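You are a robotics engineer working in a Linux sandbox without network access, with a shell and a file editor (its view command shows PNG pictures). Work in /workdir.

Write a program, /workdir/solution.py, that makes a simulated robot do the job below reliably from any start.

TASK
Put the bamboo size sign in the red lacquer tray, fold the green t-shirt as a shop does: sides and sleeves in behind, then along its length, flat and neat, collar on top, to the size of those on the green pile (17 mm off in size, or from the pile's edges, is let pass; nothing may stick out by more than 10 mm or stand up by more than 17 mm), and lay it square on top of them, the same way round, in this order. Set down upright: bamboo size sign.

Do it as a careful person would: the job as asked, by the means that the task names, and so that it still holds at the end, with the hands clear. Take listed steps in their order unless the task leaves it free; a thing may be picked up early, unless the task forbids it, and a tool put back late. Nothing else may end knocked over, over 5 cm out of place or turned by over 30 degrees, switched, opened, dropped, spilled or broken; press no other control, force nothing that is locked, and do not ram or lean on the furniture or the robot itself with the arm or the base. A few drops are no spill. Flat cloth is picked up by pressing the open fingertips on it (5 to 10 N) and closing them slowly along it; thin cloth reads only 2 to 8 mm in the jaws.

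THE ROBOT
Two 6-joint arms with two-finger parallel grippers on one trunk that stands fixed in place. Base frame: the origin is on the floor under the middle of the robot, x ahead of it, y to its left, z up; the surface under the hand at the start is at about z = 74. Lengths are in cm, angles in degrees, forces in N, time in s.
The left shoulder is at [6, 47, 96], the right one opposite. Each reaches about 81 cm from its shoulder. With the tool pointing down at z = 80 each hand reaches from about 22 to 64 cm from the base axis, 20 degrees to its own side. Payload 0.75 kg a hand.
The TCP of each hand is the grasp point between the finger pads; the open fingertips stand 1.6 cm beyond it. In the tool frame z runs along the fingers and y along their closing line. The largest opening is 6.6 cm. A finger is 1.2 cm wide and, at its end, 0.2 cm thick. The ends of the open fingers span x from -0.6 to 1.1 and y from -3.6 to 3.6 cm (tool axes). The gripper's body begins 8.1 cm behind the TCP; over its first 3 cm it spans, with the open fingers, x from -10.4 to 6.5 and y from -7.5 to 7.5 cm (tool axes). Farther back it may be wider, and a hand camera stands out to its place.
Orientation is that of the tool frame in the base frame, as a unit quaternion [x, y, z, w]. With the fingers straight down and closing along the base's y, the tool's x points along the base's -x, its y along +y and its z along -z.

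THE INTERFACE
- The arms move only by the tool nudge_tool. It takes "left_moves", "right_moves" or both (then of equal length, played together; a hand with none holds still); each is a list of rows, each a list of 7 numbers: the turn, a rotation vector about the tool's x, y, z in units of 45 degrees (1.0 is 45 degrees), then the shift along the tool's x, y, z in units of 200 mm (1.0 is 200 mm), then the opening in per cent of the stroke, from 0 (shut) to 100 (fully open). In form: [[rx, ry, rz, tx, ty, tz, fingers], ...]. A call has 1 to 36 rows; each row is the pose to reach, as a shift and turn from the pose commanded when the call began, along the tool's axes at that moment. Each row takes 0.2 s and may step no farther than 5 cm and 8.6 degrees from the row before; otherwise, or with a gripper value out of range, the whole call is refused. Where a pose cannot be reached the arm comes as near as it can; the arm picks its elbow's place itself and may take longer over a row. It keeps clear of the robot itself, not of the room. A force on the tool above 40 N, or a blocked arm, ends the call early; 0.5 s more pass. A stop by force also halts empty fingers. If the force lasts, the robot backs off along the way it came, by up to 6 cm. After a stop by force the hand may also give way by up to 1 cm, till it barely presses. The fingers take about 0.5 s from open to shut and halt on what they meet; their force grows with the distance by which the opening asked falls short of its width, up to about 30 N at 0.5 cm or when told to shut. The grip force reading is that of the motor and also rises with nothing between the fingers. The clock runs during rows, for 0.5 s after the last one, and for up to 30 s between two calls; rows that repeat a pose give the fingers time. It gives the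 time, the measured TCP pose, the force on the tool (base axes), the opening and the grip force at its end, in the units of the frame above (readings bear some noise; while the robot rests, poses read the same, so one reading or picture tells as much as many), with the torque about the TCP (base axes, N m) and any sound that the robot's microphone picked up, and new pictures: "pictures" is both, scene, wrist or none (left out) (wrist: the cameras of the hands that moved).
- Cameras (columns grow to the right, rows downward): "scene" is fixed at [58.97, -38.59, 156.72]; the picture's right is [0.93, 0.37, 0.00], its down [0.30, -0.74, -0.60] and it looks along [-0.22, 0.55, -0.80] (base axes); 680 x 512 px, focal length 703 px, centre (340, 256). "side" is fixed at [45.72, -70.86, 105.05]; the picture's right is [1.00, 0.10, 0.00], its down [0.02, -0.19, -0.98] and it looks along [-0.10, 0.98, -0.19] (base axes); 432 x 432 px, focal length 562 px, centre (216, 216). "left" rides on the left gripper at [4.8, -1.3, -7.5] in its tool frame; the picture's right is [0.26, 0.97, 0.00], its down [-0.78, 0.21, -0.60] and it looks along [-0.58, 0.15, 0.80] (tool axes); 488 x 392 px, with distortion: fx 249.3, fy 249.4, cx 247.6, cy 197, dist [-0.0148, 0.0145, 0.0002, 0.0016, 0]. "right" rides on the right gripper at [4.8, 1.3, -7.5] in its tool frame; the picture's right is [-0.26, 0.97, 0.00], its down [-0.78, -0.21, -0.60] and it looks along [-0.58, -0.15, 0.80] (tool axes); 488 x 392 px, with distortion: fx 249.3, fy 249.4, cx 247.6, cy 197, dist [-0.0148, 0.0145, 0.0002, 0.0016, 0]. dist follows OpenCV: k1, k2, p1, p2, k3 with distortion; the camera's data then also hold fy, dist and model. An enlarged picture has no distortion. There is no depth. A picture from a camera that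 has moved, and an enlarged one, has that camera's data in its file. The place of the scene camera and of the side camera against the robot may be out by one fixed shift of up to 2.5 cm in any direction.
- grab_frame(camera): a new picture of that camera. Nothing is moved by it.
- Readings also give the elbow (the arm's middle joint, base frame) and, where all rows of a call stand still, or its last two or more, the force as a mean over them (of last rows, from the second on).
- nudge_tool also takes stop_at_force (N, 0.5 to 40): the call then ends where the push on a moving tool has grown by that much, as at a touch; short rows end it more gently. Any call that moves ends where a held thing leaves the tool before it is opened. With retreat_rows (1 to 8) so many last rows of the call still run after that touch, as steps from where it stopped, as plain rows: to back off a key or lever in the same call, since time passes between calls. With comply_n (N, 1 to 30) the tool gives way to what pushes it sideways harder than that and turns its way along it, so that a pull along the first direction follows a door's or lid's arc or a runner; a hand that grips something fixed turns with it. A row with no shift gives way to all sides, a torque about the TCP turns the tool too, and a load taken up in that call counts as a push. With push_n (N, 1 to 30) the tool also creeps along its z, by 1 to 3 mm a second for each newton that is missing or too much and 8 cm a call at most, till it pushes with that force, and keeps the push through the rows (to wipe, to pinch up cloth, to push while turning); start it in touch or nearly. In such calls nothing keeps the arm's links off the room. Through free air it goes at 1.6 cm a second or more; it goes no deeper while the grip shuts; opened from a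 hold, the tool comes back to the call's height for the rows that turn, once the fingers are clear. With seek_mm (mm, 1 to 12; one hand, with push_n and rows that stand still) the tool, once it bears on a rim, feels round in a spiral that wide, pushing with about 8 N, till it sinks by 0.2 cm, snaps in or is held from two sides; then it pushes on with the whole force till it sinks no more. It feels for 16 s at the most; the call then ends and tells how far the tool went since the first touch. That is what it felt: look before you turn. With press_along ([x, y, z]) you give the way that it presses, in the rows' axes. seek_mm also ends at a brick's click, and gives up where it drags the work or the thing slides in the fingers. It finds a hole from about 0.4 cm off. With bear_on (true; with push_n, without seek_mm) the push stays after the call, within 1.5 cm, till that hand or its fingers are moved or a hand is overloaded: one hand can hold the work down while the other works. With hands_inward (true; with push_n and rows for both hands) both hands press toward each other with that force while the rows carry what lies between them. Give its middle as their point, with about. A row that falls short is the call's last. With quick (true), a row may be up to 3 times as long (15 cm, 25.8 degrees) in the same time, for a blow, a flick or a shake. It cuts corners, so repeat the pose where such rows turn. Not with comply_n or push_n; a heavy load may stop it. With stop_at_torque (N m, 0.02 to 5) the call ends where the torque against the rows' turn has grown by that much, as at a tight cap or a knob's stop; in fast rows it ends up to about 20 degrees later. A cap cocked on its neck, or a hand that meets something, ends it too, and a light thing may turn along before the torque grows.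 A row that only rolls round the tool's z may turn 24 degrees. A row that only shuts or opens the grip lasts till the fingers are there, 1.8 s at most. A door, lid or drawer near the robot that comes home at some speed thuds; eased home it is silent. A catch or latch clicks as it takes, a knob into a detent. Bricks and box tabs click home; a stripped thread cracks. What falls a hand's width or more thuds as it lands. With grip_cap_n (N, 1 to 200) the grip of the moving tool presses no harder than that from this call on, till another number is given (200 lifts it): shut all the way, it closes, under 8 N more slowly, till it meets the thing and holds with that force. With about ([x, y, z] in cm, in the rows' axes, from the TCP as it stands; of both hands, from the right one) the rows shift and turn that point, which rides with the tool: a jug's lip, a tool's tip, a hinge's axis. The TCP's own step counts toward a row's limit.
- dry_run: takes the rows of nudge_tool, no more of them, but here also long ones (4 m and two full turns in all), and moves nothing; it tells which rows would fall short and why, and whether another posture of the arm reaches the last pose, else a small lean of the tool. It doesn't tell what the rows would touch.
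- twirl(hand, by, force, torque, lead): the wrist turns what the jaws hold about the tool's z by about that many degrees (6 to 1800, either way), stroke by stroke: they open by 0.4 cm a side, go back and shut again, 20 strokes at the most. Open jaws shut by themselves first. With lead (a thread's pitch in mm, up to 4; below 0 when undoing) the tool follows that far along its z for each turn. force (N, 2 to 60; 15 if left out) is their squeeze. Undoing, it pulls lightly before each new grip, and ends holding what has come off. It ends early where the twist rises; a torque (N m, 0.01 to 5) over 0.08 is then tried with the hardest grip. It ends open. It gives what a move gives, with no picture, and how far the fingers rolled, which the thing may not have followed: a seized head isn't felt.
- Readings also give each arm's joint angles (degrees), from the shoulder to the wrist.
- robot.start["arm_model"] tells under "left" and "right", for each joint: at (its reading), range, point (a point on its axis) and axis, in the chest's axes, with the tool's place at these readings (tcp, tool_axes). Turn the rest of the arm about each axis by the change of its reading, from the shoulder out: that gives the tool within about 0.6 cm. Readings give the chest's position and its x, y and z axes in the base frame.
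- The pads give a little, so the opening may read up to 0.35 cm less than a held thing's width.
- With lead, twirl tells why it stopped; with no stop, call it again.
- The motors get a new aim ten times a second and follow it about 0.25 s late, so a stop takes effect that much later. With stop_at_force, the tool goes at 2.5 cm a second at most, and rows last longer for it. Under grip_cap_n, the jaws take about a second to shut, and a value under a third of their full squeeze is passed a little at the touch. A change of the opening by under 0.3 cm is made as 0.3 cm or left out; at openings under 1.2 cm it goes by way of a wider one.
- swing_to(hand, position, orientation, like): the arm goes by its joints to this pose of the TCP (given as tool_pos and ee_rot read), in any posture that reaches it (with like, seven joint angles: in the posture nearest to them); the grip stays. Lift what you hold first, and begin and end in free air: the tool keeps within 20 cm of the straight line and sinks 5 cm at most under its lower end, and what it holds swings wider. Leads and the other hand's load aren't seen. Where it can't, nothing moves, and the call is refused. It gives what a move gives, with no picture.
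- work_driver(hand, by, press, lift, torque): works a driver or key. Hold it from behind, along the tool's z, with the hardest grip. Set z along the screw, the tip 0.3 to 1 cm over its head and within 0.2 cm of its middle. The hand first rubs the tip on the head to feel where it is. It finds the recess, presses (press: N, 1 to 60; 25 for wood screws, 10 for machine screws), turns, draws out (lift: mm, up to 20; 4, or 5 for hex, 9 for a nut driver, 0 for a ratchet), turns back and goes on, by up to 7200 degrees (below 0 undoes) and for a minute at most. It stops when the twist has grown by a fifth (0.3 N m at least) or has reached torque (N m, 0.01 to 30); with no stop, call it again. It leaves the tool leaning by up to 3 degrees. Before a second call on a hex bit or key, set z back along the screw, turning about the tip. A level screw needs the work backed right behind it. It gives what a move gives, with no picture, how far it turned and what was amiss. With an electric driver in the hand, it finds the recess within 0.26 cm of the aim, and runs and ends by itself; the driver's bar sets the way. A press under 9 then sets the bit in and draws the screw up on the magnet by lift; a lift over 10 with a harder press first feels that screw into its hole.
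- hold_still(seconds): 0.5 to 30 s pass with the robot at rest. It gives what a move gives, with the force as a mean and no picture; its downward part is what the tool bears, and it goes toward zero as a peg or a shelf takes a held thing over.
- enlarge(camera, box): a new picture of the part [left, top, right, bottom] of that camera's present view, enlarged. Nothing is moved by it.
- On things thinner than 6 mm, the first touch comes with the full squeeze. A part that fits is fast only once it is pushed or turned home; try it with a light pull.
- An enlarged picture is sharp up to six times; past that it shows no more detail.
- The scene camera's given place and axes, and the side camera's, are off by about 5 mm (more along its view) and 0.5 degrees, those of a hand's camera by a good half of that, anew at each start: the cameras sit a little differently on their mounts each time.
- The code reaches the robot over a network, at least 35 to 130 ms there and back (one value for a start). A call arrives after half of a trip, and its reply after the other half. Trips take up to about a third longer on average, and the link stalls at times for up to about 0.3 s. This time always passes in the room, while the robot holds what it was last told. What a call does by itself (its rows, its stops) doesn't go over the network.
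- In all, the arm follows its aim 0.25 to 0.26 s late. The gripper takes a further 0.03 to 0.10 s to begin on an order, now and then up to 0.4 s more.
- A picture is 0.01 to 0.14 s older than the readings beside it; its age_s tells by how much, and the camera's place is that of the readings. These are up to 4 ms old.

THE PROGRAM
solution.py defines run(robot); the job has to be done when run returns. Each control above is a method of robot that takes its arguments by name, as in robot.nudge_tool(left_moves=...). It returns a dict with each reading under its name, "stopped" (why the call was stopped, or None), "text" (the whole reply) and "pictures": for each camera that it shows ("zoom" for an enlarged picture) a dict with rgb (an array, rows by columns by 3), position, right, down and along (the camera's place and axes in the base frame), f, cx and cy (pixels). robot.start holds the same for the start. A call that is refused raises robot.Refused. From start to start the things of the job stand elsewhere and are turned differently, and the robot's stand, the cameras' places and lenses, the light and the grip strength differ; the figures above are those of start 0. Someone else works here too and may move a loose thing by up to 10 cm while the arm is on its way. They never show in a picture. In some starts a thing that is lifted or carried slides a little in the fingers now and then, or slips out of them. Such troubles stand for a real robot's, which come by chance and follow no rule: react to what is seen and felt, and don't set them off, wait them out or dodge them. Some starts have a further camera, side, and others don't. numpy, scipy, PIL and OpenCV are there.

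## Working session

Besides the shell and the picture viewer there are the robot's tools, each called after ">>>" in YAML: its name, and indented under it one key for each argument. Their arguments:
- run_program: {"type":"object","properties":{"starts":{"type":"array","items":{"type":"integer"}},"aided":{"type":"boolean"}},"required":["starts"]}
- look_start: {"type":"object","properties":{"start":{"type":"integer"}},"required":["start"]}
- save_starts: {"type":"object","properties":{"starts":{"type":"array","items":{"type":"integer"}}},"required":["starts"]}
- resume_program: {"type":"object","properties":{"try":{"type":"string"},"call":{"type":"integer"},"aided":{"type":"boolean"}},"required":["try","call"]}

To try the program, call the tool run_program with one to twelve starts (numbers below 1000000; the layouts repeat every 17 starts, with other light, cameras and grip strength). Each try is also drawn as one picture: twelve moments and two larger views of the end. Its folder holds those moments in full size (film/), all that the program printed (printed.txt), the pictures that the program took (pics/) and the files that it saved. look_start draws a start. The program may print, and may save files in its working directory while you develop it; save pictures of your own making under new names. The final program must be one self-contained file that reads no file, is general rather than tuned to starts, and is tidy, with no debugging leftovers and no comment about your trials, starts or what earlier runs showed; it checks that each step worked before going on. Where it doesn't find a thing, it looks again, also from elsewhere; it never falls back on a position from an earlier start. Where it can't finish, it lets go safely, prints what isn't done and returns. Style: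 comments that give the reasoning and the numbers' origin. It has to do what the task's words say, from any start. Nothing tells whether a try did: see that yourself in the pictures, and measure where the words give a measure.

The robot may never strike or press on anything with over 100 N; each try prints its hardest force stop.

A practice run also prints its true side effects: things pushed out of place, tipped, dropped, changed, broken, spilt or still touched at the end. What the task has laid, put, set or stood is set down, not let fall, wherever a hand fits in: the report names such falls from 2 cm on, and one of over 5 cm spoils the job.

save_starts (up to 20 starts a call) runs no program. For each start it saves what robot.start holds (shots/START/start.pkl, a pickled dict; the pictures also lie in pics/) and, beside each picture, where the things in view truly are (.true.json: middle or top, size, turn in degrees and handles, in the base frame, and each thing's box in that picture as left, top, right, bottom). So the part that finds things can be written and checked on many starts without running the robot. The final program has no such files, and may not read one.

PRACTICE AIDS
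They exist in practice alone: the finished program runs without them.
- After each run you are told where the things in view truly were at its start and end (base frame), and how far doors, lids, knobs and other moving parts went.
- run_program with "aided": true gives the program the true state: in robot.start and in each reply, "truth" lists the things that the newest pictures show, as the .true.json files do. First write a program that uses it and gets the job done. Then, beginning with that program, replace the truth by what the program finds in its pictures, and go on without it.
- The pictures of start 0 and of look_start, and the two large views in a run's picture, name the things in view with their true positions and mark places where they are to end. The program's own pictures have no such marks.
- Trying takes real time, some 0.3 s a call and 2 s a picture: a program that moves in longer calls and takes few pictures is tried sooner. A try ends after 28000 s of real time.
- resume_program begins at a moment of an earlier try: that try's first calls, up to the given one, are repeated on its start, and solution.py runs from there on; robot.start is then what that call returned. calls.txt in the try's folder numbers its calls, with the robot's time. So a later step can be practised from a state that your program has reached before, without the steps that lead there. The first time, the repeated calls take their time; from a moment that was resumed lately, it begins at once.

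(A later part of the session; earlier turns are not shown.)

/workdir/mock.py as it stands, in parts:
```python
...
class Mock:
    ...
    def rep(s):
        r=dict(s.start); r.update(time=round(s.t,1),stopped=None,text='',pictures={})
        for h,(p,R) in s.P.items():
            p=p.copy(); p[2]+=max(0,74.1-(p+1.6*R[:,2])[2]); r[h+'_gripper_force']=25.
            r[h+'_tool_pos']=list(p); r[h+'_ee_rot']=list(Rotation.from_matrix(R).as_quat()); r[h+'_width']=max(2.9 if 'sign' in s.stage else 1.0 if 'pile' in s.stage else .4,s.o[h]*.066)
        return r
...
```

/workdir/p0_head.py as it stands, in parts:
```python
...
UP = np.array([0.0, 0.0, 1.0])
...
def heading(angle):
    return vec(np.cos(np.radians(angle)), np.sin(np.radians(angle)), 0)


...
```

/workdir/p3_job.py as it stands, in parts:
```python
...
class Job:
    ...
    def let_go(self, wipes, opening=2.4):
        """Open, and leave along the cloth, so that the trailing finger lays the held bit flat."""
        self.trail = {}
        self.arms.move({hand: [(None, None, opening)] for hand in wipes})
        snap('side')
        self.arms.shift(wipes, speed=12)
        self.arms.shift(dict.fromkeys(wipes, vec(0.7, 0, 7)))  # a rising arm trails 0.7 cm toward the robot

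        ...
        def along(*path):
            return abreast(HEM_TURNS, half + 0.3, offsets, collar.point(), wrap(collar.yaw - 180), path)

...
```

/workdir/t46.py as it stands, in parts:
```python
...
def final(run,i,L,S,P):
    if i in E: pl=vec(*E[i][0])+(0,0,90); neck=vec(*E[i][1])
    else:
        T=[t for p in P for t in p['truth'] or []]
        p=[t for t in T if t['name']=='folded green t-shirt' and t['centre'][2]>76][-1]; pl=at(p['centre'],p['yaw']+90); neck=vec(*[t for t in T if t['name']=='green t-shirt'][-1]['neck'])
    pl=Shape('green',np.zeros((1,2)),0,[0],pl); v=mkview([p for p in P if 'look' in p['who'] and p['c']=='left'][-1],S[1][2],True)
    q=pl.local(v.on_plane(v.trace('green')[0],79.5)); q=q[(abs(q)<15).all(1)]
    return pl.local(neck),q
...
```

```bash
cd /workdir && sed -n 351,700p p3_job.py
```

```text
                              for hand, side in SIDES.items()}, outline, depth, **options)
        grips = {hand: frame.local(self.arms.tip(hand) - offsets[hand]) for hand in HANDS}
        note('grips', *grips.values())
        return offsets, vec(0, -(grips["left"][1] + grips["right"][1]) / 2, 0)

    def slide(self, touches, yaws, centre, stages, thickness):
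        """Turn and shift the cloth on the table with the shut fingertips pressed on it.

        `stages` lists the turn so far and where `centre` then is; the hands end at `yaws`."""
        arms, whole = self.arms, stages[-1][0]
        self.hover({hand: (touches[hand] + thickness * UP, down(yaws[hand] - whole)) for hand in HANDS},
                   0, self.cloth(0.3, 0.8 * thickness), height=2)
        self.press(touches, 3)
        between = (touches["left"] + touches["right"]) / 2
        ways = {}
        for hand, touch in touches.items():
            # The hands aim 0.8 cm farther apart each, or their lag would push up a wrinkle.
            arm = touch - centre + 0.8 * heading(bearing(touch - between))
            ways[hand] = [(at(place + about(UP, angle) @ arm, arms.aim[hand][0][2]), down(yaws[hand] - whole + angle))
                          for angle, place in stages]
        arms.reach(ways, rows=2, push_n=3)
        arms.shift(dict.fromkeys(HANDS, 6 * UP), speed=20)
        self.look()

    # ------------------------------------------------------------ folding

    def find_shirt(self):
        self.find("t-shirt", self.shirt, range(-40, 121, 5), HANDS, step=1)
        seen = adjust(self.seen_by(HANDS), [self.shirt], self.pile)[0]
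        note('shirt', seen, self.shirt.pose)
        expect(seen > 0.4, "the t-shirt doesn't lie flat")

    def shirt_part(self, wanted):
        """Fit one part of the flat outline alone: a wrinkle elsewhere then doesn't matter."""
        part = self.shirt.part(wanted)
        lay_along(part, self.cloth(0.25, 0.25))
        seen = adjust(self.seen_by(HANDS), [part], self.pile, CLOSE, drift=(2, 2, 5))[0]
        note('part', part.pose, seen)
        expect(seen > 0.4, "the t-shirt doesn't lie flat")
        return part

    def turn_shirt(self):
        """Slide the flat shirt round till its collar points left."""
        self.find_shirt()
        shirt, middle = self.shirt, self.middle
        self.arms.wall = middle + 25.7  # unlike the sign, cloth doesn't mind a hand that leans more
        centre = shirt.point(NECK / 2 + 0.6)
        # The left hand takes the shoulder, or as near to it as it reaches with a small lean.
        along = next((a for a in range(36, 16, -1) if apart(shirt.point(a, 16), SHOULDER["left"]) < 71.5), 16)
        touches = {"left": shirt.point(along, min(16, middle - 26)), "right": shirt.point(8, -10)}
        # The shirt first moves right, so that its sleeve passes the pile.
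        aside = min(centre[1], -11.5)
        stages = [((90 - shirt.yaw) * s, vec(np.interp(s, (0, 0.25, 0.6, 1), (centre[0], middle, middle - 1, middle)),
                                             np.interp(s, (0, 0.13, 0.5, 1), (centre[1], aside, aside, -8)), TABLE))
                  for s in np.arange(1, 13) / 12]
        self.slide(touches, {"left": 20, "right": 110}, centre, stages, LAYER)
        self.find_shirt()
        expect(abs(shirt.yaw - 90) < 12 and apart(shirt.point(NECK / 2), stages[-1][1]) < 6,
               "the t-shirt hasn't followed the hands", Missed)

    def fold_first_side(self):
        """Lift the shirt by the near fold line and lay it on its face, away from the robot."""
        arms = self.arms
        if self.tries:
            self.find_shirt()
        top = self.shirt_part(lambda along, across: (along > 29) & (across > -8))
        hem = self.shirt_part(lambda along, across: (along < 9) & (across > -17))
        # The folded edge comes to lie 1.25 and 0.6 cm inside the pinches: the bend takes this much.
        points = {"left": top.point(39, STRIP_WIDTH / 2 + 1.25), "right": hem.point(3.5, HEM_WIDTH / 2 + 0.6)}
        turns = {"left": down(top.yaw - 180), "right": down(hem.yaw)}
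        self.pinch({hand: (points[hand] + LAYER * UP, turns[hand]) for hand in HANDS}, self.cloth(0.25, 0.25))
        # The hands aim 2.3 cm wider than they hold, which the soft arms turn into a light pull.
        ys = {"left": 11, "right": 11 - 2.3 - apart(arms.tip("left"), arms.tip("right"))}

        def pose(hand, x, height, angle=0):
            return vec(x, ys[hand], TABLE + height), lean(angle, 0) @ down(-90 * SIDES[hand])

        # The cloth hangs 36 cm. The way down keeps it taut, so that it is drawn flat as it lands.
        self.carry({hand: [(at(arms.aim[hand][0], TABLE + 4), down(-90 * SIDES[hand])), pose(hand, points[hand][0], 17),
                           pose(hand, 29, 32), pose(hand, 23.5, 39)] for hand in HANDS}, speed=18)
        path = ((25, 36), (31.5, 28.5), (39, 23.5), (47.5, 17, 2.5), (54.5, 9.5, 9.5), (58.5, 4, 13.5), (61, 1.5, 16))
        self.carry({hand: [pose(hand, *place) for place in path] for hand in HANDS}, speed=14)
        self.trail = {}
        arms.move({hand: [(None, None, 2.4)] for hand in HANDS})
        snap('side')
        arms.reach({hand: [pose(hand, 63.5, 2.4, 32), pose(hand, 63, 9, 32)] for hand in HANDS}, speed=12)
        self.shirt.pose = vec(62 - STRIP_WIDTH / 2, ys["right"] - 3.2, 90)
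        self.look()

    def fold_second_side(self):
        """Fold the near side over, by its cuff and its hem corner, to the pile's width."""
        sleeve = self.shirt_part(lambda along, across: across > 17)
        body = self.shirt_part(lambda along, across: (along < 23) & (across > 0))
        far = side_of(self.cloth(0.6, 1.1), body, -90, 1, 41)
        note('far', far)
        expect(all(abs(far - STRIP_WIDTH / 2) < 4.5), "the first side hasn't come to lie on its fold line")
        far[1] -= np.clip(0.7 * (far[1] - STRIP_WIDTH / 2), -0.5, 0.5)  # this much is only the sleeve's bulge
        fold = [body.point(along, across) for along, across in zip((1, 41), vec(HEM_WIDTH, STRIP_WIDTH) - far)]
        axis = bearing(fold[1] - fold[0])
        over, depth = heading(axis - 90), 2.4
        # The cuff slants, so that hand is turned by 20 degrees; the fold mirrors this.
        edges = {"left": (sleeve.point(32.3, 25.15), sleeve.yaw + 110, down(sleeve.yaw - 160)),
                 "right": (body.point(2.2, 16.55), body.yaw + 90, down(body.yaw))}
        offsets = self.clamp(edges, self.cloth(0.3, 0.4), depth, step=0.65, most=8)
        self.check_grip(HANDS, 0.1, 1.5)
        # How each hand ends: its lean, its height (the cuff lands on six layers, the hem on two),
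        # and how far it goes beyond the grip's mirror image.
        endings = {"left": (35, 2.4, -0.7), "right": (45, 1.7, 1.2)}
        ways, wipes = {}, {}
        for hand, (point, out, turn) in edges.items():
            angle, height, more = endings[hand]
            start = point - depth * heading(out)
            radius = (fold[0] - start) @ over
            twist = -2 * wrap(out - axis - 90)
            # The arc is flattened to 0.6 of its radius, so that it doesn't lift the body.
            ways[hand] = [(start + offsets[hand] + over * (radius + more / 2) * (1 - np.cos(np.pi * s))
                           + UP * (0.6 * radius * np.sin(np.pi * s) + 0.8 + (height - 0.8) * s),
                           about(UP, twist * s) @ lean(8 - (8 + angle) * s, out + 180) @ turn) for s in np.arange(1, 9) / 8]
            wipes[hand] = 3.5 * heading(out + 180 + twist) + 0.3 * UP
        self.carry({hand: way[:6] for hand, way in ways.items()}, speed=14)
        self.carry({hand: way[6:] for hand, way in ways.items()}, exact=True)
        note('ends', *(self.arms.tip(h) - ways[h][-1][0] for h in HANDS))
        self.let_go(wipes)
        self.look()
        snap('side')
        outline = self.find_strip()
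        # The neck lies 1.1 cm nearer to the hem than on the flat shirt.
        self.collar = outline.fixed_to(at(self.shirt.point(NECK - 1.1), self.shirt.yaw)).part(
            lambda along, across: (abs(along + 1) < 7) & (abs(across) < 13))

    def find_strip(self):
        """Set the shirt's frame on the folded strip, and return its outline."""
        strip = Shape.polygon("green", [(a + NECK / 2, b) for a, b in rectangle(NECK, STRIP_WIDTH)], [TABLE + 0.6])
        self.find("t-shirt with its sides folded in", strip, range(70, 201, 5), HANDS, step=1)
        outline = self.cloth(0.4, 1.0)
        for _ in range(2):
            left, right = side_of(outline, strip, 90, 1, 41), side_of(outline, strip, -90, 1, 41)
            ends = [strip.point(along, across) for along, across in zip((1, 41), (left - right) / 2)]
            yaw = bearing(ends[1] - ends[0])
            hem = side_of(outline, strip, 180, -7, 7).mean()
            strip.pose = at(ends[0] - (1 + hem) * heading(yaw), strip.yaw + wrap(yaw - strip.yaw))
        self.shirt.pose = strip.pose
        note('strip', strip.pose, left + right)
        expect(all(abs(left + right - (HEM_WIDTH, STRIP_WIDTH)) < 4), "the sides haven't folded to the pile's width")
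        return outline

    def turn_strip(self):
        """Slide the strip round till it lies between the arms, its collar toward the robot and
        its hem, at x = 53.5, within reach of both."""
        self.find_strip()
        strip = self.shirt
        centre = strip.point(22.5)
        stages = [((180 - strip.yaw) * s, vec(np.interp(s, (0, 0.25, 0.5, 0.8, 1), np.minimum(centre[0], (99, 46.8, 44, 43, 31))),
                                              np.interp(s, (0, 0.4, 1), (centre[1], centre[1], -1.5)), TABLE))
                  for s in np.arange(1, 13) / 12]
        self.slide({"left": strip.point(27, 2), "right": strip.point(3, -3)}, {"left": 0, "right": 108}, centre, stages, 3 * LAYER)
        self.find_strip()
        expect(abs(strip.yaw - 180) < 10 and apart(strip.point(22.5), stages[-1][1]) < 5,
               "the t-shirt hasn't followed the hands", Missed)

    def fold_in_half(self):
        """Take the hem through both flaps, and turn the hem half over onto the sleeves."""
        arms, strip, collar, half = self.arms, self.shirt, self.collar, 5.7
        offsets, aside = self.clamp_far_end(self.find_strip(), HEM_TURNS, half, depth=3, step=0.4, most=15, thickness=2 * LAYER)
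        self.check_grip(HANDS, 0.15, 2)

        def along(*path):
            return abreast(HEM_TURNS, half + 0.3, offsets, collar.point(), wrap(collar.yaw - 180), path)

        # The collar hangs over the table's edge. Lifting the hem away from the robot draws the
        # neck to x = 27.5; 40 cm of cloth lie between it and the hands.
        slack = strip.point()[0] - 27.5
        collar.pose = at(strip.point(slack), strip.yaw)
        self.carry(along((slack - 1.5, 5, 2), (30, 12.5, 11)))
        self.carry(along((32.6, 16, 15)), exact=True)
        pulled_to = np.mean([arms.tip(hand) - offsets[hand] for hand in HANDS], 0)
        self.carry(along((26, 19, 12), (20.5, 20.3, 12), (15.5, 16.3, 6)), hold=2)
        # The strip may have swung on the way. Before the crease forms, see where the collar is.
        views = [self.view(camera) for camera in CAMERAS]
        adjust(views, [collar], self.pile, (2, *CLOSE), drift=(1.5, 2, 2.5))
        note('collar', 0, collar.pose, bearing(collar.point() - pulled_to) % 360, views[0].error, views[1].error, *offsets.values())
        collar.pose[2] = bearing(collar.point() - pulled_to) % 360
        # The flap that fell by itself, now on the left, juts out farther than the one that was laid.
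        error = at(views[0].error + views[1].error, 0) / 2
        offsets = {hand: aside - error + vec(0.25 * side, 0, 0) for hand, side in SIDES.items()}
        self.carry(along((13.7, 16, 9), (8.1, 12, 8), (5.6, 6.5, 5)), exact=True)
        snap('left', 'right', 'scene')
        self.carry(along((4.4, 3.0, 3)), speed=6, exact=True)
        self.let_go(dict.fromkeys(HANDS, 2.8 * heading(collar.yaw) + 1.0 * UP))
        strip.pose = at(collar.point(-21.3), collar.yaw)
        self.look()
        snap('side')
        self.find_packet()

    def find_packet(self):
        """Set the shirt's frame on the middle of the crease, and return the packet's outline."""
        packet, outline = self.shirt, self.cloth(0.6, 2.0)
        for _ in range(2):
            left, right = side_of(outline, packet, 90, 2.5, 17.5), side_of(outline, packet, -90, 2.5, 17.5)
            crease = side_of(outline, packet, 180, -7, 7)
            slant = np.degrees((np.diff(left - right)[0] / 15 + np.diff(crease)[0] / 14) / 3)
            packet.pose = at(packet.point(-crease.mean(), (left - right)[0] / 2), packet.yaw + slant)
        note('packet', packet.pose, left, right, crease, packet.local(self.collar.pose))
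        expect(abs((left + right).mean() - FOLDED_WIDTH) < 3.5, "the hem half hasn't come to lie on the other")
        return outline

    def packet_length(self):
        """From the crease to the collar's two tips, 5.2 cm to each side; hanging adds 0.9 cm."""
        along, across = self.shirt.local(self.cloth(0.4, 0.8).points).T
        tips = [along[(abs(across - 5.2 * side) < 2) & (abs(along - 22) < 3)] for side in (1, -1)]
        lengths = [np.percentile(tip, 90) + 0.9 if len(tip) else FOLDED_LENGTH for tip in tips]
        note('length', lengths)
        return np.clip(np.mean(lengths), FOLDED_LENGTH - 1, FOLDED_LENGTH + 1)

    # ------------------------------------------------------------ the pile

    def find_pile(self, others):
        """Fit the pile afresh, within 10 cm of where it should be."""
        views, top = self.seen_by(CAMERAS), self.pile[0].part()
        lay_along(top, cloth_outline(views, [], TABLE + 1, PILE_TOP - 0.6), reach=10, swing=12)
        for shirt in self.pile[::-1]:
            shirt.pose = shirt.pose + top.pose - self.pile[0].pose
        seen = adjust(views, self.pile, others, (1.5, 0.8, 0.4, 0.2), drift=(1.5, 1.5, 6))
        note('pile', seen, *(p.pose for p in self.pile))
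        expect(max(seen[:len(self.pile)]) > 0.25, "the green pile can't be made out", Missed)

    def push_pile(self, goal, bias, others):
        """Slide the whole pile sideways to the pose `goal`, with both open fingertips against its lowest
        shirt. Its side isn't straight, so the hand is turned by `bias` to keep it from turning."""
        arms, pile = self.arms, self.pile[0]
        step, across = goal - pile.pose, pile.local(goal)[1]
        if abs(across) < 1.8:
            return
        toward = pile.yaw + 90 * np.sign(across)
        # The push goes through the middle of the two shirts, and clear of the table.
        middle = (pile.point() + self.pile[1].point()) / 2
        slant = np.clip(pile.local(goal)[0] / abs(across), -0.4, 0.4)
        lever = -(heading(toward) + slant * heading(pile.yaw)) * FOLDED_WIDTH / 2
        touch = at(middle + lever, TABLE + 1.35)
        turn, back = lean(26, toward) @ down(toward), -2.5 * heading(toward)
        arms.travel({"left": [(touch + back + 12 * UP, turn, STROKE)]})
        arms.move({"left": [(touch + back + 2 * UP,)]})
        touch = touch + arms.lag("left")
        turn = about(UP, step[2] + bias - LASTING[5] * self.errors["left"][5]) @ turn
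        # The hand comes down aslant, over what lies flat beside the pile. Then it rises a little,
        # or it would press the pile onto the table.
        end = touch + at(step, 0.2) + about(UP, step[2]) @ lever - lever
        arms.move({"left": [(touch + 0.4 * back,), (touch,), (end, turn)]}, speed=5)
        arms.move({"left": [(end + back,), (end + back + 12 * UP,)]}, speed=20)
        for shirt in self.pile:
            shirt.pose = shirt.pose + step
        self.look()
        self.find_pile(others)
        expect(abs(pile.local(goal)[1]) < 1.8, "the pile hasn't slid far enough", Missed)

    def fetch_pile(self):
        """Bring the pile up to 4 cm from the packet, where the right hand reaches it. With its middle
        at x = 31.6 or more, it is clear of the robot's body."""
        packet = self.cloth(0.6, 2.0).part(lambda x, y: y < self.shirt.pose[1] + FOLDED_WIDTH / 2 + 2)
        self.find_pile([packet])
        if self.home is None:
            self.home = np.maximum(self.pile[0].pose, (31.6, -np.inf, -np.inf))
        nearer = np.clip(self.home[0] - 34, 0, 2.8)  # the table's edge is 4 cm away
        self.push_pile(vec(self.home[0] - nearer, max(self.shirt.pose[1] + 22.7, 21), 0), 0, [packet])

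    def return_pile(self):
        if self.tries:
            self.find_pile([])
        if self.home is not None:
            self.push_pile(self.home, -4, [])
        snap('side')

    def lay_on_pile(self):
        """Lift the packet by both ends of its crease, and draw it onto the pile over the far edge."""
        arms, pile, packet, half, depth = self.arms, self.pile[0], self.shirt, 7.2, 4.2
        outline = self.find_packet()
        hang, at_pile = self.packet_length() - depth, dict.fromkeys(HANDS, 0)
        # Over the pile, the right wrist is near the end of its roll and can't follow a turn to the right.
        turns = {**CREASE_TURNS, "right": about(UP, max(-pile.yaw - 1, 0)) @ CREASE_TURNS["right"]}

        def over_pile(*path):  # counted from the pile's far edge
            return abreast(turns, half + 0.2, at_pile, pile.point(FOLDED_LENGTH / 2, 0, PILE_TOP), pile.yaw, path)

        # The packet will hide the pile, so the empty hands first see how they stand to it.
        at_pile = self.hover({hand: way[0] for hand, way in over_pile((-hang, 2, 0)).items()}, STROKE, outline)
        at_packet, aside = self.clamp_far_end(outline, CREASE_TURNS, half, depth, step=1.3, most=28,
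                                              thickness=12 * LAYER, force=5)
        # Both halves together read 0.7 to 1 cm; the upper one alone would let the packet fall open.
        self.check_grip(HANDS, 0.55 if self.tries < 2 else 0.15, 2.5)
        # The packet comes to lie half a centimetre nearer and more to the left than it is held.
        at_pile = {hand: at_pile[hand] + aside + vec(0.42 - 0.15 * side, -0.45, 0) for hand, side in SIDES.items()}
        lift = ((-0.5, 4, -20), (-2, 13, -5), (-2, 20, 0), (2, PILE_TOP - TABLE + hang + 4, 0))
        self.carry(abreast(CREASE_TURNS, half + 0.2, at_packet, packet.point(depth), wrap(packet.yaw - 180), lift), speed=10)
        # The packet dips behind the pile. The hands circle the pile's edge at 15 cm, so that it
        # combs the hem half flat under the rest, and then draw the last 4 cm over it.
        self.carry(over_pile((2.8, hang + 4, 30), (2.3, hang, 33)), speed=10)
        self.carry(over_pile((2.0, hang - 3.5, 33)), speed=10, exact=True)
        snap('side', 'scene')
        ways = over_pile(*[(*(hang - 3.4) * heading(angle)[:2], pitch) for angle, pitch in ((96, 29), (112, 22), (134, 15), (152, 12))])
        # While its upper arm has to rise, friction holds the right hand this much lower.
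        ways["right"] = [(tip + rise * UP, turn) for (tip, turn), rise in zip(ways["right"], (1.2, 1.4, 1, 0))]
        self.carry(ways, speed=8, exact=True)
        self.carry(over_pile((4.3 - hang, 3.8, 12)), speed=8, exact=True)
        snap('side', 'scene')
        self.carry(over_pile((3.3 - hang, 3.2, 6), (-hang, 2.2, -8)), speed=5, exact=True)
        snap('side', 'scene', 'left', 'right')
        self.let_go({"left": -3.2 * heading(pile.yaw) + 0.6 * UP, "right": -2.8 * heading(pile.yaw) + 2.1 * UP}, opening=3)
        snap('side', 'scene')
        # A light pat flattens the two corners that were held.
        arms.reach(over_pile((-hang - 0.8, 6, -5)))
        arms.shift(dict.fromkeys(HANDS, -3 * UP), 2, rows=3, hold=5, push_n=4)
        arms.shift(dict.fromkeys(HANDS, vec(0.7, 0, 7)), speed=8)
        snap('left', 'right')
        self.look()
        snap('side')

    def check_pile(self):
        """The shirt has to show the outline of a folded one, square on the pile."""
        pile, laid = self.pile[0], folded_shirt(PILE_TOP + 2.6)
        laid.pose = pile.pose.copy()
        seen = adjust(self.seen_by(CAMERAS), [laid], self.pile, (1.5, 0.8, 0.4, 0.3), drift=(2, 2, 6))[0]
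        note('laid', seen, pile.local(laid.pose), laid.yaw - pile.yaw)
        self.pile.append(laid)
        expect(seen > 0.3 and all(abs(pile.local(laid.pose)) < 1.7), "the t-shirt doesn't lie square on the pile")


def run(robot):
    job = Job(robot)
    parts = {"put the sign in the tray": (job.survey, job.move_sign),
             "fold the t-shirt": (job.turn_shirt, job.fold_first_side, job.fold_second_side, job.turn_strip, job.fold_in_half),
             "lay the t-shirt square on the pile": (job.fetch_pile, job.lay_on_pile, job.check_pile)}
    undone = list(parts)
    try:
        for part, steps in parts.items():
            for step in steps:
                stage(job, step.__name__)
                job.attempt(step)
            undone.remove(part)
    except (Failed, robot.Refused) as reason:
        print(f"Not done: {', '.join(undone)}; {reason}.")
        note('FAILED', str(reason))
        with contextlib.suppress(Failed, robot.Refused):
            job.put_back()
            job.look()
    try:
        stage(job, "return_pile")
        job.attempt(job.return_pile)
    except (Failed, robot.Refused) as reason:
        print(f"Not done: slide the pile back to its place; {reason}.")
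        note('FAILED', str(reason))
```

```bash
cd /workdir && cat endu.py && cat endtruth.py && cat fin.py && cat ends.py && cat ed.py && ls runs | tail -30 && ls runs/021_start612 && ls runs/021_start612/pics | head -20
```

```text
"""python3 endu.py RUN cols cams [starts] : last views rectified in the true pile frame (unaided runs; truth from endtruth.py)"""
from rl import *
from endtruth import E
run=int(sys.argv[1]); ims=[]; s=float(os.environ.get('S',14)); Z=float(os.environ.get('Z',79.5))
for i in list(map(int,sys.argv[4:])) or starts(run):
    L,S,P=load(run,i); st=S[1][2]; pl=Shape('green',np.zeros((1,2)),0,[0],vec(*E[i][0])+(0,0,90))
    print(i,'neck',pl.local(vec(*E[i][1])).round(1),'hem',*pl.local(np.array(E[i][2])).round(1),'mid',pl.local(vec(*E[i][3])).round(1))
    for c in sys.argv[3].split(','):
        p=[p for p in P if 'look' in p['who'] and p['c']==c][-1]
        v=mkview(p,st,True); o,ax=v.camera(); cam={**v.picture,'position':o,'right':ax[:,0],'down':ax[:,1],'along':ax[:,2]}
        A,B=np.meshgrid(np.arange(15,-15,-1/s),np.arange(13,-13,-1/s),indexing='ij'); y=pl.yaw
        uv=(project(cam,at(pl.pose,Z)+A[...,None]*heading(y)+B[...,None]*heading(y+90))-.5).astype(np.float32)
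        im=cv2.remap(cam['rgb'],uv[...,0],uv[...,1],cv2.INTER_CUBIC); g=np.median(im[100:-100,100:-100,1]); im=np.clip((im-.3*g)*170/(.7*g),0,255).astype(np.uint8)
        cv2.rectangle(im,(int((13-9.45)*s),int((15-11.45)*s)),(int((13+9.45)*s),int((15+11.45)*s)),(255,0,0),1)
        ims.append(label(im,f'{i} {c}'))
grid(ims,int(sys.argv[2]))
# start: (pile top x,y,yaw), neck, hem corners, middle   (copied from the replies of unaided runs)
E={511:((33.6,29.3,-94),(44.1,28.5,78.3),((42.2,31.2),(40.7,25.0)),(32.4,30.0)),
512:((32.2,35.0,-81),(43.6,37.6,78.0),((38.6,41.5),(39.4,32.6)),(31.1,35.7)),
513:((33.8,32.3,-92),(44.2,32.9,78.3),((42.2,33.5),(41.1,27.3)),(32.5,32.1)),
514:((33.9,30.6,-90),(44.5,31.1,78.5),((43.4,33.5),(42.4,24.9)),(33.2,30.5)),
516:((33.6,31.5,-85),(42.2,32.3,78.6),((42.1,38.1),(40.8,28.1)),(31.0,31.9)),
517:((34.1,31.0,-101),(43.5,28.4,78.3),((43.3,31.9),(40.6,25.7)),(32.4,31.5)),
518:((30.3,31.6,-89),(40.9,30.5,78.3),((39.2,35.9),(39.0,29.1)),(29.3,31.6)),
519:((33.6,29.5,-93),(43.3,28.3,78.3),((43.0,34.4),(41.4,24.5)),(32.1,30.2)),
520:((38.0,29.7,-83),(52.2,30.4,75.1),((50.6,34.1),(51.3,27.8)),(42.7,30.0)),
521:((33.0,29.9,-93),(42.8,28.8,78.5),((43.2,35.5),(41.2,25.4)),(31.4,30.3)),
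522:((38.8,30.5,-90),(48.7,29.0,78.5),((47.1,31.5),(47.3,26.1)),(37.6,30.3)),
526:((39.3,31.0,-96),(47.8,29.8,78.9),((48.4,33.0),(46.0,26.7)),(36.9,31.3)),
}
"""python3 fin.py RUN : final shirt against the pile's frame (truth)"""
from rl import *
import re
run=int(sys.argv[1])
for i in starts(run):
    L,S,P=load(run,i)
    def last(n,top=None,k=1e9):
        Q=[t for p in P if p['k']<=k for t in p['truth'] or [] if t['name']==n and (top is None or t['centre'][2]>76)]; return Q[-1]
    K={s[0]:s[1] for s in S}
    if 'check_pile' not in K: continue
    k=K['check_pile'] if len(sys.argv)>2 else 1e9
    t=last('green t-shirt',None,k); p=last('folded green t-shirt',1,k)
    y=p['yaw']+90; A=np.array([heading(y)[:2],heading(y+90)[:2]]).T; f=lambda q:(np.array(q)[...,:2]-p['centre'][:2])@A
    c=f(t['corners']); c=c[np.argsort(np.arctan2(*(c-c.mean(0)).T[::-1])%(2*np.pi))]  # far-left, near-left, near-right, far-right
    ax=(c[0]+c[3]-c[1]-c[2])/2
    txt=open(f'runs/{run:03}_start{i}/log.txt').read()
    w=re.findall(r'lay_on_pile.check_grip.*?w=([\d.]+).*?w=([\d.]+)',txt); w2=re.findall(r'fold_in_half.carry.*?w=([\d.]+).*?w=([\d.]+)',txt)[:1]
    print(f"{i} FL{c[0].round(1)} FR{c[3].round(1)} NL{c[1].round(1)} NR{c[2].round(1)} neck{f(t['neck']).round(1)} ctr{f(t['centre']).round(1)} yaw {bearing(ax):.0f} top {t['top_z']-78.2:.1f} grip {' '.join(map('/'.join,w))} hem {' '.join(map('/'.join,w2))}")
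"""python3 ends.py RUN cols 'who:cam:index,...' [starts] : views rectified in the true pile frame, with its outline"""
from rl import *
run=int(sys.argv[1]); ims=[]; s=float(os.environ.get('S',15)); Z=float(os.environ.get('Z',79.5))
for i in list(map(int,sys.argv[4:])) or starts(run):
    L,S,P=load(run,i); st=S[1][2]
    for spec in sys.argv[3].split(','):
        w,c,n=spec.split(':'); Q=[p for p in P if w in p['who'] and p['c']==c]
        if not Q: continue
        p=Q[int(n)]; pl=[t for q in P if q['k']<=p['k']+3 for t in q['truth'] or [] if t['name']=='folded green t-shirt' and t['centre'][2]>76][-1]
        v=mkview(p,st,'look' in w or c=='scene'); o,ax=v.camera(); cam={**v.picture,'position':o,'right':ax[:,0],'down':ax[:,1],'along':ax[:,2]}
        A,B=np.meshgrid(np.arange(15,-15,-1/s),np.arange(13,-13,-1/s),indexing='ij'); y=pl['yaw']+90
        uv=(project(cam,at(pl['centre'],Z)+A[...,None]*heading(y)+B[...,None]*heading(y+90))-.5).astype(np.float32)
        im=cv2.remap(cam['rgb'],uv[...,0],uv[...,1],cv2.INTER_CUBIC); g=np.median(im[100:-100,100:-100,1]); im=np.clip((im-.45*g)*170/(.55*g),0,255).astype(np.uint8)
        cv2.rectangle(im,(int((13-9.45)*s),int((15-11.45)*s)),(int((13+9.45)*s),int((15+11.45)*s)),(255,0,0),1)
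        ims.append(label(im,f'{i} {c}'))
grid(ims,int(sys.argv[2]))
def rep(f,a,b):
    s=open(f).read(); assert s.count(a)==1,(a,s.count(a)); open(f,'w').write(s.replace(a,b))
def between(f,a,b,new):
    s=open(f).read(); i=s.index(a); j=s.index(b,i+1); open(f,'w').write(s[:i]+new+s[j:])
019_start416
019_start418
019_start420
019_start422
019_start423
019_start424
020_start511
020_start512
020_start513
020_start514
020_start516
020_start517
020_start518
020_start519
020_start520
020_start521
020_start522
020_start526
021_start612
021_start614
021_start616
021_start617
021_start619
021_start620
021_start622
021_start624
021_start625
021_start626
021_start627
021_start628
calls.txt
film
film.png
log.pkl
log.txt
pics
printed.txt
solution.py
000_left.json
000_left.png
000_right.json
000_right.png
000_scene.json
000_scene.png
000_side.json
000_side.png
002_left.json
002_left.png
003_right.json
003_right.png
004_scene.json
004_scene.png
006_left.json
006_left.png
013_left.json
013_left.png
014_right.json
014_right.png
```

```bash
cd /workdir && cat > e13.py <<'EOF'
from ed import *
rep('p3_job.py','''        # The packet dips behind the pile. The hands circle the pile's edge at 15 cm, so that it
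        # combs the hem half flat under the rest, and then draw the last 4 cm over it.''','''        # The packet's end dips 3.5 cm behind the pile. The hands circle the pile's edge, so that it
        # combs the hem half flat under the rest, and then draw that end up over it.''')
rep('p3_job.py','''        self.let_go({"left": -3.2 * heading(pile.yaw) + 0.6 * UP''','''        # The right hand is at full stretch and sags, so it leaves more steeply, not to drag its corner along.
        self.let_go({"left": -3.2 * heading(pile.yaw) + 0.6 * UP''')
EOF
python3 e13.py
cat > final.py <<'EOF'
"""python3 final.py [out] : the final program, without development lines"""
import re,sys
s=''.join(open(f).read().rstrip('\n')+'\n\n\n' for f in ('p0_head.py','p1_vis.py','p2_arm.py','p3_job.py')).rstrip('\n')+'\n'
s=''.join(l for l in s.splitlines(True) if not re.match(r'\s*(note|snap|stage)\(',l))
compile(s,'solution.py','exec')
open(sys.argv[1] if len(sys.argv)>1 else 'solution.py','w').write(s)
EOF
python3 final.py /tmp/final.py && wc /tmp/final.py && (python3 -m pyflakes /tmp/final.py; python3 -m pycodestyle --max-line-length=135 /tmp/final.py | head); awk 'length>125' /tmp/final.py | wc -l; awk 'length>120' /tmp/final.py | wc -l; sh build.sh && python3 mock.py q 0 8 10 | tail -20
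```

```text
 1232  8570 67683 /tmp/final.py
7
13
0 sim time 174 {'move_sign l wall': 1.3, 'turn_strip l platform': 1.7, 'fold_in_half l table': 0.9, 'fold_in_half r table': 1.5, 'lay_on_pile hands': 1.7, 'lay_on_pile l pile': 1.0}
8 sim time 174 {'turn_shirt l platform': 1.1, 'turn_shirt r platform': 1.3, 'turn_strip l platform': 1.7, 'fold_in_half l table': 0.9, 'fold_in_half r table': 1.5, 'fetch_pile l platform': 1.7, 'lay_on_pile hands': 1.7, 'lay_on_pile l jump': 1.8, 'lay_on_pile l pile': 1.7}
10 sim time 173 {'fold_in_half l table': 0.9, 'fold_in_half l pile': 0.5, 'fold_in_half r table': 1.5, 'lay_on_pile hands': 1.7, 'lay_on_pile l pile': 0.7}
python3.13: No module named pyflakes
python3.13: No module named pycodestyle
```

>>> run_program:
  starts: [714,715,717,718,720,722,723,724,726,727,729,730]
  aided: true

```text
start 714: the program ran to its end; ended at 198 s after 172 calls; force stops 0; side effects: none; picture: runs/022_start714/film.png
truly, at the start (base frame, cm): bamboo size sign middle [33.2, 31.3, 80.9], turned -83.0 degrees; red lacquer tray top [64.4, 30.9, 74.5], turned -81.0 degrees; green t-shirt middle [44.7, -6.5, 74.2], its own corners (two of the hem, then the upper outer ends) [[21.9, 10.6, 74.2], [21.2, -22.7, 74.2], [55.7, -32.0, 74.3], [56.7, 18.5, 74.3]], the middle of its top edge [65.0, -6.9, 74.2], 100% lying open; folded green t-shirt middle [33.5, 31.7, 77.1], turned -87.0 degrees; folded green t-shirt middle [34.7, 31.1, 75.0], turned -90.0 degrees; lacquer tray middle [64.4, 30.9, 74.6], turned -81.0 degrees; tea towel middle [37.4, 58.1, 75.4], its own corners [[40.0, 56.5, 74.1], [45.5, 52.7, 74.1], [32.6, 50.9, 74.1], [26.9, 67.8, 74.7]], 37% lying open
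truly, at the end (base frame, cm): bamboo size sign middle [64.9, 30.5, 77.2], turned -70.0 degrees; red lacquer tray top [64.4, 30.9, 74.5], turned -81.0 degrees; green t-shirt middle [33.0, 31.9, 79.3], its own corners (two of the hem, then the upper outer ends) [[42.9, 36.5, 79.1], [42.6, 28.3, 79.3], [35.1, 36.1, 79.0], [39.5, 28.0, 80.1]], the middle of its top edge [44.3, 31.6, 78.4], 29% lying open; folded green t-shirt middle [33.8, 31.1, 77.1], turned -88.0 degrees; folded green t-shirt middle [35.3, 31.1, 75.0], turned -89.0 degrees

start 715: the program ran to its end; ended at 209 s after 172 calls; force stops 0; side effects: none; picture: runs/022_start715/film.png
truly, at the start (base frame, cm): bamboo size sign middle [32.7, 29.7, 80.9], turned -89.0 degrees; red lacquer tray top [58.6, 30.2, 74.5], turned -65.0 degrees; green t-shirt middle [46.5, -10.8, 74.2], its own corners (two of the hem, then the upper outer ends) [[23.5, 6.0, 74.2], [23.2, -27.2, 74.2], [57.8, -36.1, 74.3], [58.2, 14.3, 74.3]], the middle of its top edge [66.8, -11.0, 74.2], 100% lying open; folded green t-shirt middle [33.0, 30.0, 77.1], turned -93.0 degrees; folded green t-shirt middle [34.0, 28.9, 75.0], turned -96.0 degrees; tea towel middle [37.4, 53.1, 75.4], its own corners [[40.0, 51.5, 74.1], [45.5, 47.7, 74.1], [32.6, 45.9, 74.1], [26.9, 62.8, 74.7]], 37% lying open; lacquer tray middle [58.6, 30.2, 74.6], turned -65.0 degrees
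truly, at the end (base frame, cm): bamboo size sign middle [59.2, 30.0, 77.2], turned -65.0 degrees; red lacquer tray top [58.6, 30.2, 74.5], turned -65.0 degrees; green t-shirt middle [31.9, 29.6, 79.3], its own corners (two of the hem, then the upper outer ends) [[42.9, 34.0, 78.4], [40.8, 23.8, 78.6], [33.4, 34.3, 79.1], [37.3, 24.5, 79.5]], the middle of its top edge [43.4, 29.0, 78.3], 28% lying open; folded green t-shirt middle [33.4, 29.1, 77.1], turned -93.0 degrees; folded green t-shirt middle [34.4, 28.6, 75.0], turned -94.0 degrees

start 717: the program ran to its end; ended at 83 s after 64 calls; force stops 0; side effects: none; picture: runs/022_start717/film.png
truly, at the start (base frame, cm): bamboo size sign middle [33.2, 32.7, 80.9], turned -82.0 degrees; red lacquer tray top [57.6, 32.3, 74.5], turned -81.0 degrees; green t-shirt middle [47.0, -6.0, 74.2], its own corners (two of the hem, then the upper outer ends) [[25.9, 13.2, 74.2], [22.1, -19.9, 74.2], [55.6, -32.3, 74.3], [61.2, 17.8, 74.3]], the middle of its top edge [67.2, -8.2, 74.2], 100% lying open; folded green t-shirt middle [33.5, 33.0, 77.1], turned -86.0 degrees; folded green t-shirt middle [34.8, 32.5, 75.0], turned -89.0 degrees; tea towel middle [37.4, 58.1, 75.4], its own corners [[40.0, 56.5, 74.1], [45.5, 52.7, 74.1], [32.6, 50.9, 74.1], [26.9, 67.8, 74.7]], 37% lying open; lacquer tray middle [57.6, 32.3, 74.6], turned -81.0 degrees
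truly, at the end (base frame, cm): bamboo size sign middle [57.8, 32.9, 77.2], turned -84.0 degrees; red lacquer tray top [57.6, 32.3, 74.5], turned -81.0 degrees; green t-shirt middle [49.6, -4.7, 74.7], its own corners (two of the hem, then the upper outer ends) [[54.7, -27.1, 74.4], [39.6, -24.0, 75.1], [30.5, 4.3, 74.1], [48.4, 4.9, 75.1]], the middle of its top edge [54.2, 14.7, 74.2], 77% lying open; folded green t-shirt middle [33.5, 33.0, 77.1], turned -86.0 degrees; folded green t-shirt middle [34.8, 32.5, 75.0], turned -89.0 degrees
Not done: fold the t-shirt, lay the t-shirt square on the pile; the first side hasn't come to lie on its fold line.

start 718: the program ran to its end; ended at 190 s after 172 calls; force stops 0; side effects: none; picture: runs/022_start718/film.png
truly, at the start (base frame, cm): bamboo size sign middle [33.1, 30.3, 80.9], turned -85.0 degrees; red lacquer tray top [62.0, 31.5, 74.5], turned -59.0 degrees; green t-shirt middle [47.4, -6.9, 74.2], its own corners (two of the hem, then the upper outer ends) [[26.2, 12.2, 74.2], [22.6, -20.9, 74.2], [56.1, -33.2, 74.3], [61.3, 16.9, 74.2]], the middle of its top edge [67.6, -9.1, 74.2], 100% lying open; folded green t-shirt middle [33.4, 30.6, 77.1], turned -89.0 degrees; folded green t-shirt middle [34.5, 29.9, 75.0], turned -91.0 degrees; tea towel middle [37.4, 58.1, 75.4], its own corners [[40.0, 56.5, 74.1], [45.5, 52.7, 74.1], [32.6, 50.9, 74.1], [26.9, 67.8, 74.7]], 37% lying open; lacquer tray middle [62.0, 31.5, 74.6], turned -59.0 degrees
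truly, at the end (base frame, cm): bamboo size sign middle [62.3, 31.2, 77.2], turned -58.0 degrees; red lacquer tray top [62.0, 31.5, 74.5], turned -59.0 degrees; green t-shirt middle [32.9, 30.8, 79.3], its own corners (two of the hem, then the upper outer ends) [[42.7, 36.1, 79.3], [42.1, 26.5, 79.1], [37.1, 35.5, 79.6], [39.4, 27.1, 80.0]], the middle of its top edge [44.3, 30.8, 78.3], 29% lying open; folded green t-shirt middle [33.6, 30.5, 77.1], turned -92.0 degrees; folded green t-shirt middle [35.0, 30.4, 75.0], turned -91.0 degrees

start 720: the program ran to its end; ended at 198 s after 176 calls; force stops 0; side effects: none; picture: runs/022_start720/film.png
truly, at the start (base frame, cm): bamboo size sign middle [33.4, 32.3, 80.9], turned -81.0 degrees; red lacquer tray top [58.5, 34.1, 74.5], turned -100.0 degrees; green t-shirt middle [47.4, -5.6, 74.2], its own corners (two of the hem, then the upper outer ends) [[25.5, 12.8, 74.2], [23.1, -20.4, 74.2], [57.0, -31.5, 74.3], [60.5, 18.7, 74.3]], the middle of its top edge [67.6, -7.0, 74.2], 100% lying open; folded green t-shirt middle [33.7, 32.6, 77.1], turned -85.0 degrees; folded green t-shirt middle [35.0, 32.2, 75.0], turned -87.0 degrees; tea towel middle [37.4, 58.1, 75.4], its own corners [[40.0, 56.5, 74.1], [45.5, 52.7, 74.1], [32.6, 50.9, 74.1], [26.9, 67.8, 74.7]], 37% lying open; lacquer tray middle [58.5, 34.1, 74.6], turned -100.0 degrees
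truly, at the end (base frame, cm): bamboo size sign middle [59.3, 34.1, 77.2], turned -98.0 degrees; red lacquer tray top [58.5, 34.1, 74.5], turned -100.0 degrees; green t-shirt middle [33.6, 33.8, 78.9], its own corners (two of the hem, then the upper outer ends) [[42.8, 42.0, 78.1], [43.7, 29.3, 78.9], [37.0, 37.6, 78.8], [40.2, 31.5, 79.3]], the middle of its top edge [45.0, 35.8, 78.3], 31% lying open; folded green t-shirt middle [33.9, 32.2, 77.1], turned -86.0 degrees; folded green t-shirt middle [35.4, 32.7, 75.0], turned -86.0 degrees
Not done: lay the t-shirt square on the pile; the t-shirt doesn't lie square on the pile.

start 722: the program ran to its end; ended at 194 s after 171 calls; force stops 0; side effects: none; picture: runs/022_start722/film.png
truly, at the start (base frame, cm): bamboo size sign middle [28.7, 32.2, 80.9], turned -86.0 degrees; red lacquer tray top [55.6, 29.4, 74.5], turned -85.0 degrees; green t-shirt middle [41.5, -6.7, 74.2], its own corners (two of the hem, then the upper outer ends) [[18.7, 10.4, 74.2], [18.0, -22.9, 74.2], [52.5, -32.2, 74.3], [53.5, 18.3, 74.3]], the middle of its top edge [61.8, -7.1, 74.2], 100% lying open; folded green t-shirt middle [29.1, 32.6, 77.1], turned -90.0 degrees; folded green t-shirt middle [30.1, 31.7, 75.0], turned -92.0 degrees; lacquer tray middle [55.6, 29.4, 74.6], turned -85.0 degrees; tea towel middle [32.4, 58.1, 75.4], its own corners [[35.0, 56.5, 74.1], [40.5, 52.7, 74.1], [27.6, 50.9, 74.1], [21.9, 67.8, 74.7]], 37% lying open
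truly, at the end (base frame, cm): bamboo size sign middle [56.4, 29.6, 77.2], turned -83.0 degrees; red lacquer tray top [55.6, 29.4, 74.5], turned -85.0 degrees; green t-shirt middle [29.4, 31.1, 79.3], its own corners (two of the hem, then the upper outer ends) [[38.6, 35.7, 78.6], [38.3, 26.3, 79.2], [31.8, 37.7, 79.1], [35.7, 25.8, 79.9]], the middle of its top edge [41.0, 27.7, 78.3], 29% lying open; folded green t-shirt middle [30.9, 31.9, 77.1], turned -89.0 degrees; folded green t-shirt middle [31.9, 31.7, 75.0], turned -90.0 degrees

start 723: the program ran to its end; ended at 205 s after 172 calls; force stops 0; side effects: none; picture: runs/022_start723/film.png
truly, at the start (base frame, cm): bamboo size sign middle [32.8, 29.7, 80.9], turned -90.0 degrees; red lacquer tray top [60.4, 32.7, 74.5], turned -95.0 degrees; green t-shirt middle [47.2, -7.0, 74.2], its own corners (two of the hem, then the upper outer ends) [[25.8, 11.9, 74.2], [22.5, -21.3, 74.2], [56.2, -33.2, 74.3], [61.1, 17.0, 74.3]], the middle of its top edge [67.4, -8.9, 74.2], 100% lying open; folded green t-shirt middle [33.1, 30.0, 77.1], turned -93.0 degrees; folded green t-shirt middle [34.1, 28.8, 75.0], turned -96.0 degrees; lacquer tray middle [60.4, 32.7, 74.6], turned -95.0 degrees; tea towel middle [37.4, 58.1, 75.4], its own corners [[40.0, 56.5, 74.1], [45.5, 52.7, 74.1], [32.6, 50.9, 74.1], [26.9, 67.8, 74.7]], 37% lying open
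truly, at the end (base frame, cm): bamboo size sign middle [61.1, 32.6, 77.2], turned -94.0 degrees; red lacquer tray top [60.4, 32.7, 74.5], turned -95.0 degrees; green t-shirt middle [32.6, 30.4, 79.4], its own corners (two of the hem, then the upper outer ends) [[44.1, 32.9, 78.6], [42.5, 27.1, 78.9], [34.8, 36.9, 79.6], [35.2, 25.9, 79.4]], the middle of its top edge [44.0, 29.6, 78.7], 26% lying open; folded green t-shirt middle [33.4, 30.1, 77.1], turned -95.0 degrees; folded green t-shirt middle [34.5, 29.4, 75.0], turned -95.0 degrees

start 724: the program ran to its end; ended at 69 s after 54 calls; force stops 0; side effects: none; picture: runs/022_start724/film.png
truly, at the start (base frame, cm): bamboo size sign middle [37.9, 29.6, 80.9], turned -79.0 degrees; red lacquer tray top [62.3, 30.3, 74.5], turned -81.0 degrees; green t-shirt middle [51.0, -12.2, 74.2], its own corners (two of the hem, then the upper outer ends) [[30.7, 7.8, 74.2], [25.6, -25.1, 74.2], [58.4, -38.8, 74.2], [66.2, 11.0, 74.3]], the middle of its top edge [71.1, -15.3, 74.2], 100% lying open; folded green t-shirt middle [38.1, 29.9, 77.1], turned -83.0 degrees; folded green t-shirt middle [39.5, 29.7, 75.0], turned -86.0 degrees; lacquer tray middle [62.3, 30.3, 74.6], turned -81.0 degrees; tea towel middle [42.4, 53.1, 75.4], its own corners [[45.0, 51.5, 74.1], [50.5, 47.7, 74.1], [37.6, 45.9, 74.1], [31.9, 62.8, 74.7]], 37% lying open
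truly, at the end (base frame, cm): bamboo size sign middle [62.4, 30.3, 77.2], turned -82.0 degrees; red lacquer tray top [62.3, 30.3, 74.5], turned -81.0 degrees; green t-shirt middle [49.8, -3.9, 74.7], its own corners (two of the hem, then the upper outer ends) [[54.2, -26.4, 74.4], [39.0, -22.9, 75.2], [31.1, 5.0, 74.1], [48.9, 5.0, 74.7]], the middle of its top edge [54.2, 15.4, 75.0], 76% lying open; folded green t-shirt middle [38.1, 29.9, 77.1], turned -83.0 degrees; folded green t-shirt middle [39.5, 29.7, 75.0], turned -86.0 degrees
Not done: fold the t-shirt, lay the t-shirt square on the pile; the first side hasn't come to lie on its fold line.

start 726: the program ran to its end; ended at 196 s after 173 calls; force stops 0; side effects: none; picture: runs/022_start726/film.png
truly, at the start (base frame, cm): bamboo size sign middle [38.3, 30.3, 80.9], turned -87.0 degrees; red lacquer tray top [60.5, 34.6, 74.5], turned -98.0 degrees; green t-shirt middle [49.4, -10.7, 74.2], its own corners (two of the hem, then the upper outer ends) [[27.4, 7.4, 74.2], [25.2, -25.8, 74.2], [59.2, -36.7, 74.3], [62.5, 13.7, 74.3]], the middle of its top edge [69.7, -12.1, 74.2], 100% lying open; folded green t-shirt middle [38.7, 30.6, 77.1], turned -91.0 degrees; folded green t-shirt middle [39.7, 29.7, 75.0], turned -93.0 degrees; tea towel middle [42.4, 53.1, 75.4], its own corners [[45.0, 51.5, 74.1], [50.5, 47.7, 74.1], [37.6, 45.9, 74.1], [31.9, 62.8, 74.7]], 37% lying open; lacquer tray middle [60.5, 34.6, 74.6], turned -98.0 degrees
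truly, at the end (base frame, cm): bamboo size sign middle [60.7, 34.7, 77.2], turned -96.0 degrees; red lacquer tray top [60.5, 34.6, 74.5], turned -98.0 degrees; green t-shirt middle [36.9, 30.7, 79.3], its own corners (two of the hem, then the upper outer ends) [[46.7, 33.7, 79.5], [47.5, 28.1, 78.8], [37.7, 38.3, 79.0], [41.7, 25.9, 79.6]], the middle of its top edge [48.2, 31.2, 78.6], 26% lying open; folded green t-shirt middle [38.1, 30.2, 77.1], turned -90.0 degrees; folded green t-shirt middle [39.3, 30.0, 75.0], turned -92.0 degrees

start 727: the program ran to its end; ended at 225 s after 183 calls; force stops 0; side effects: none; picture: runs/022_start727/film.png
truly, at the start (base frame, cm): bamboo size sign middle [32.9, 30.7, 80.9], turned -86.0 degrees; red lacquer tray top [61.2, 27.8, 74.5], turned -90.0 degrees; green t-shirt middle [49.2, -12.3, 74.2], its own corners (two of the hem, then the upper outer ends) [[27.4, 6.1, 74.2], [24.9, -27.1, 74.2], [58.7, -38.3, 74.3], [62.5, 12.0, 74.2]], the middle of its top edge [69.4, -13.8, 74.2], 100% lying open; folded green t-shirt middle [33.2, 31.0, 77.1], turned -90.0 degrees; folded green t-shirt middle [34.3, 30.2, 75.0], turned -93.0 degrees; lacquer tray middle [61.2, 27.8, 74.6], turned -90.0 degrees; tea towel middle [37.4, 53.1, 75.4], its own corners [[40.0, 51.5, 74.1], [45.5, 47.7, 74.1], [32.6, 45.9, 74.1], [26.9, 62.8, 74.7]], 37% lying open
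truly, at the end (base frame, cm): bamboo size sign middle [61.9, 27.8, 77.2], turned -88.0 degrees; red lacquer tray top [61.2, 27.8, 74.5], turned -90.0 degrees; green t-shirt middle [32.4, 29.7, 79.3], its own corners (two of the hem, then the upper outer ends) [[41.5, 30.9, 79.0], [41.9, 27.6, 78.8], [35.6, 36.7, 79.2], [37.7, 22.7, 80.0]], the middle of its top edge [43.9, 27.7, 78.3], 26% lying open; folded green t-shirt middle [33.5, 30.4, 77.1], turned -90.0 degrees; folded green t-shirt middle [34.6, 30.2, 75.0], turned -91.0 degrees
Trying again: the pile hasn't slid far enough.

start 729: the program ran to its end; ended at 191 s after 173 calls; force stops 0; side effects: none; picture: runs/022_start729/film.png
truly, at the start (base frame, cm): bamboo size sign middle [33.1, 30.0, 80.9], turned -81.0 degrees; red lacquer tray top [54.7, 31.5, 74.5], turned -90.0 degrees; green t-shirt middle [47.1, -12.0, 74.2], its own corners (two of the hem, then the upper outer ends) [[24.9, 5.9, 74.2], [23.1, -27.4, 74.2], [57.2, -37.9, 74.3], [60.0, 12.5, 74.3]], the middle of its top edge [67.4, -13.2, 74.2], 100% lying open; folded green t-shirt middle [33.4, 30.4, 77.1], turned -85.0 degrees; folded green t-shirt middle [34.8, 30.0, 75.0], turned -87.0 degrees; lacquer tray middle [54.7, 31.5, 74.6], turned -90.0 degrees; tea towel middle [37.4, 53.1, 75.4], its own corners [[40.0, 51.5, 74.1], [45.5, 47.7, 74.1], [32.6, 45.9, 74.1], [26.9, 62.8, 74.7]], 37% lying open
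truly, at the end (base frame, cm): bamboo size sign middle [55.4, 31.1, 77.2], turned -90.0 degrees; red lacquer tray top [54.7, 31.5, 74.5], turned -90.0 degrees; green t-shirt middle [32.4, 30.6, 79.2], its own corners (two of the hem, then the upper outer ends) [[42.9, 34.6, 78.3], [41.9, 27.4, 79.0], [33.6, 36.4, 79.5], [38.1, 26.3, 79.5]], the middle of its top edge [43.9, 31.6, 78.3], 28% lying open; folded green t-shirt middle [33.9, 30.3, 77.1], turned -88.0 degrees; folded green t-shirt middle [35.4, 30.4, 75.0], turned -89.0 degrees

start 730: the program ran to its end; ended at 190 s after 171 calls; force stops 0; side effects: none; picture: runs/022_start730/film.png
truly, at the start (base frame, cm): bamboo size sign middle [38.4, 31.2, 80.9], turned -90.0 degrees; red lacquer tray top [65.3, 29.7, 74.5], turned -93.0 degrees; green t-shirt middle [50.4, -12.1, 74.2], its own corners (two of the hem, then the upper outer ends) [[29.4, 7.2, 74.2], [25.5, -25.9, 74.2], [58.8, -38.5, 74.3], [64.7, 11.6, 74.3]], the middle of its top edge [70.6, -14.4, 74.2], 100% lying open; folded green t-shirt middle [38.7, 31.5, 77.1], turned -94.0 degrees; folded green t-shirt middle [39.7, 30.2, 75.0], turned -96.0 degrees; tea towel middle [42.4, 53.1, 75.4], its own corners [[45.0, 51.5, 74.1], [50.5, 47.7, 74.1], [37.6, 45.9, 74.1], [31.9, 62.8, 74.7]], 37% lying open
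truly, at the end (base frame, cm): bamboo size sign middle [65.4, 29.4, 77.2], turned -77.0 degrees; red lacquer tray top [65.3, 29.7, 74.5], turned -93.0 degrees; green t-shirt middle [36.7, 31.4, 79.4], its own corners (two of the hem, then the upper outer ends) [[48.5, 33.7, 79.2], [44.8, 27.1, 79.1], [39.2, 35.0, 79.6], [42.4, 26.7, 79.8]], the middle of its top edge [48.0, 30.6, 78.8], 28% lying open; folded green t-shirt middle [38.5, 31.0, 77.1], turned -97.0 degrees; folded green t-shirt middle [39.7, 30.1, 75.0], turned -97.0 degrees
```

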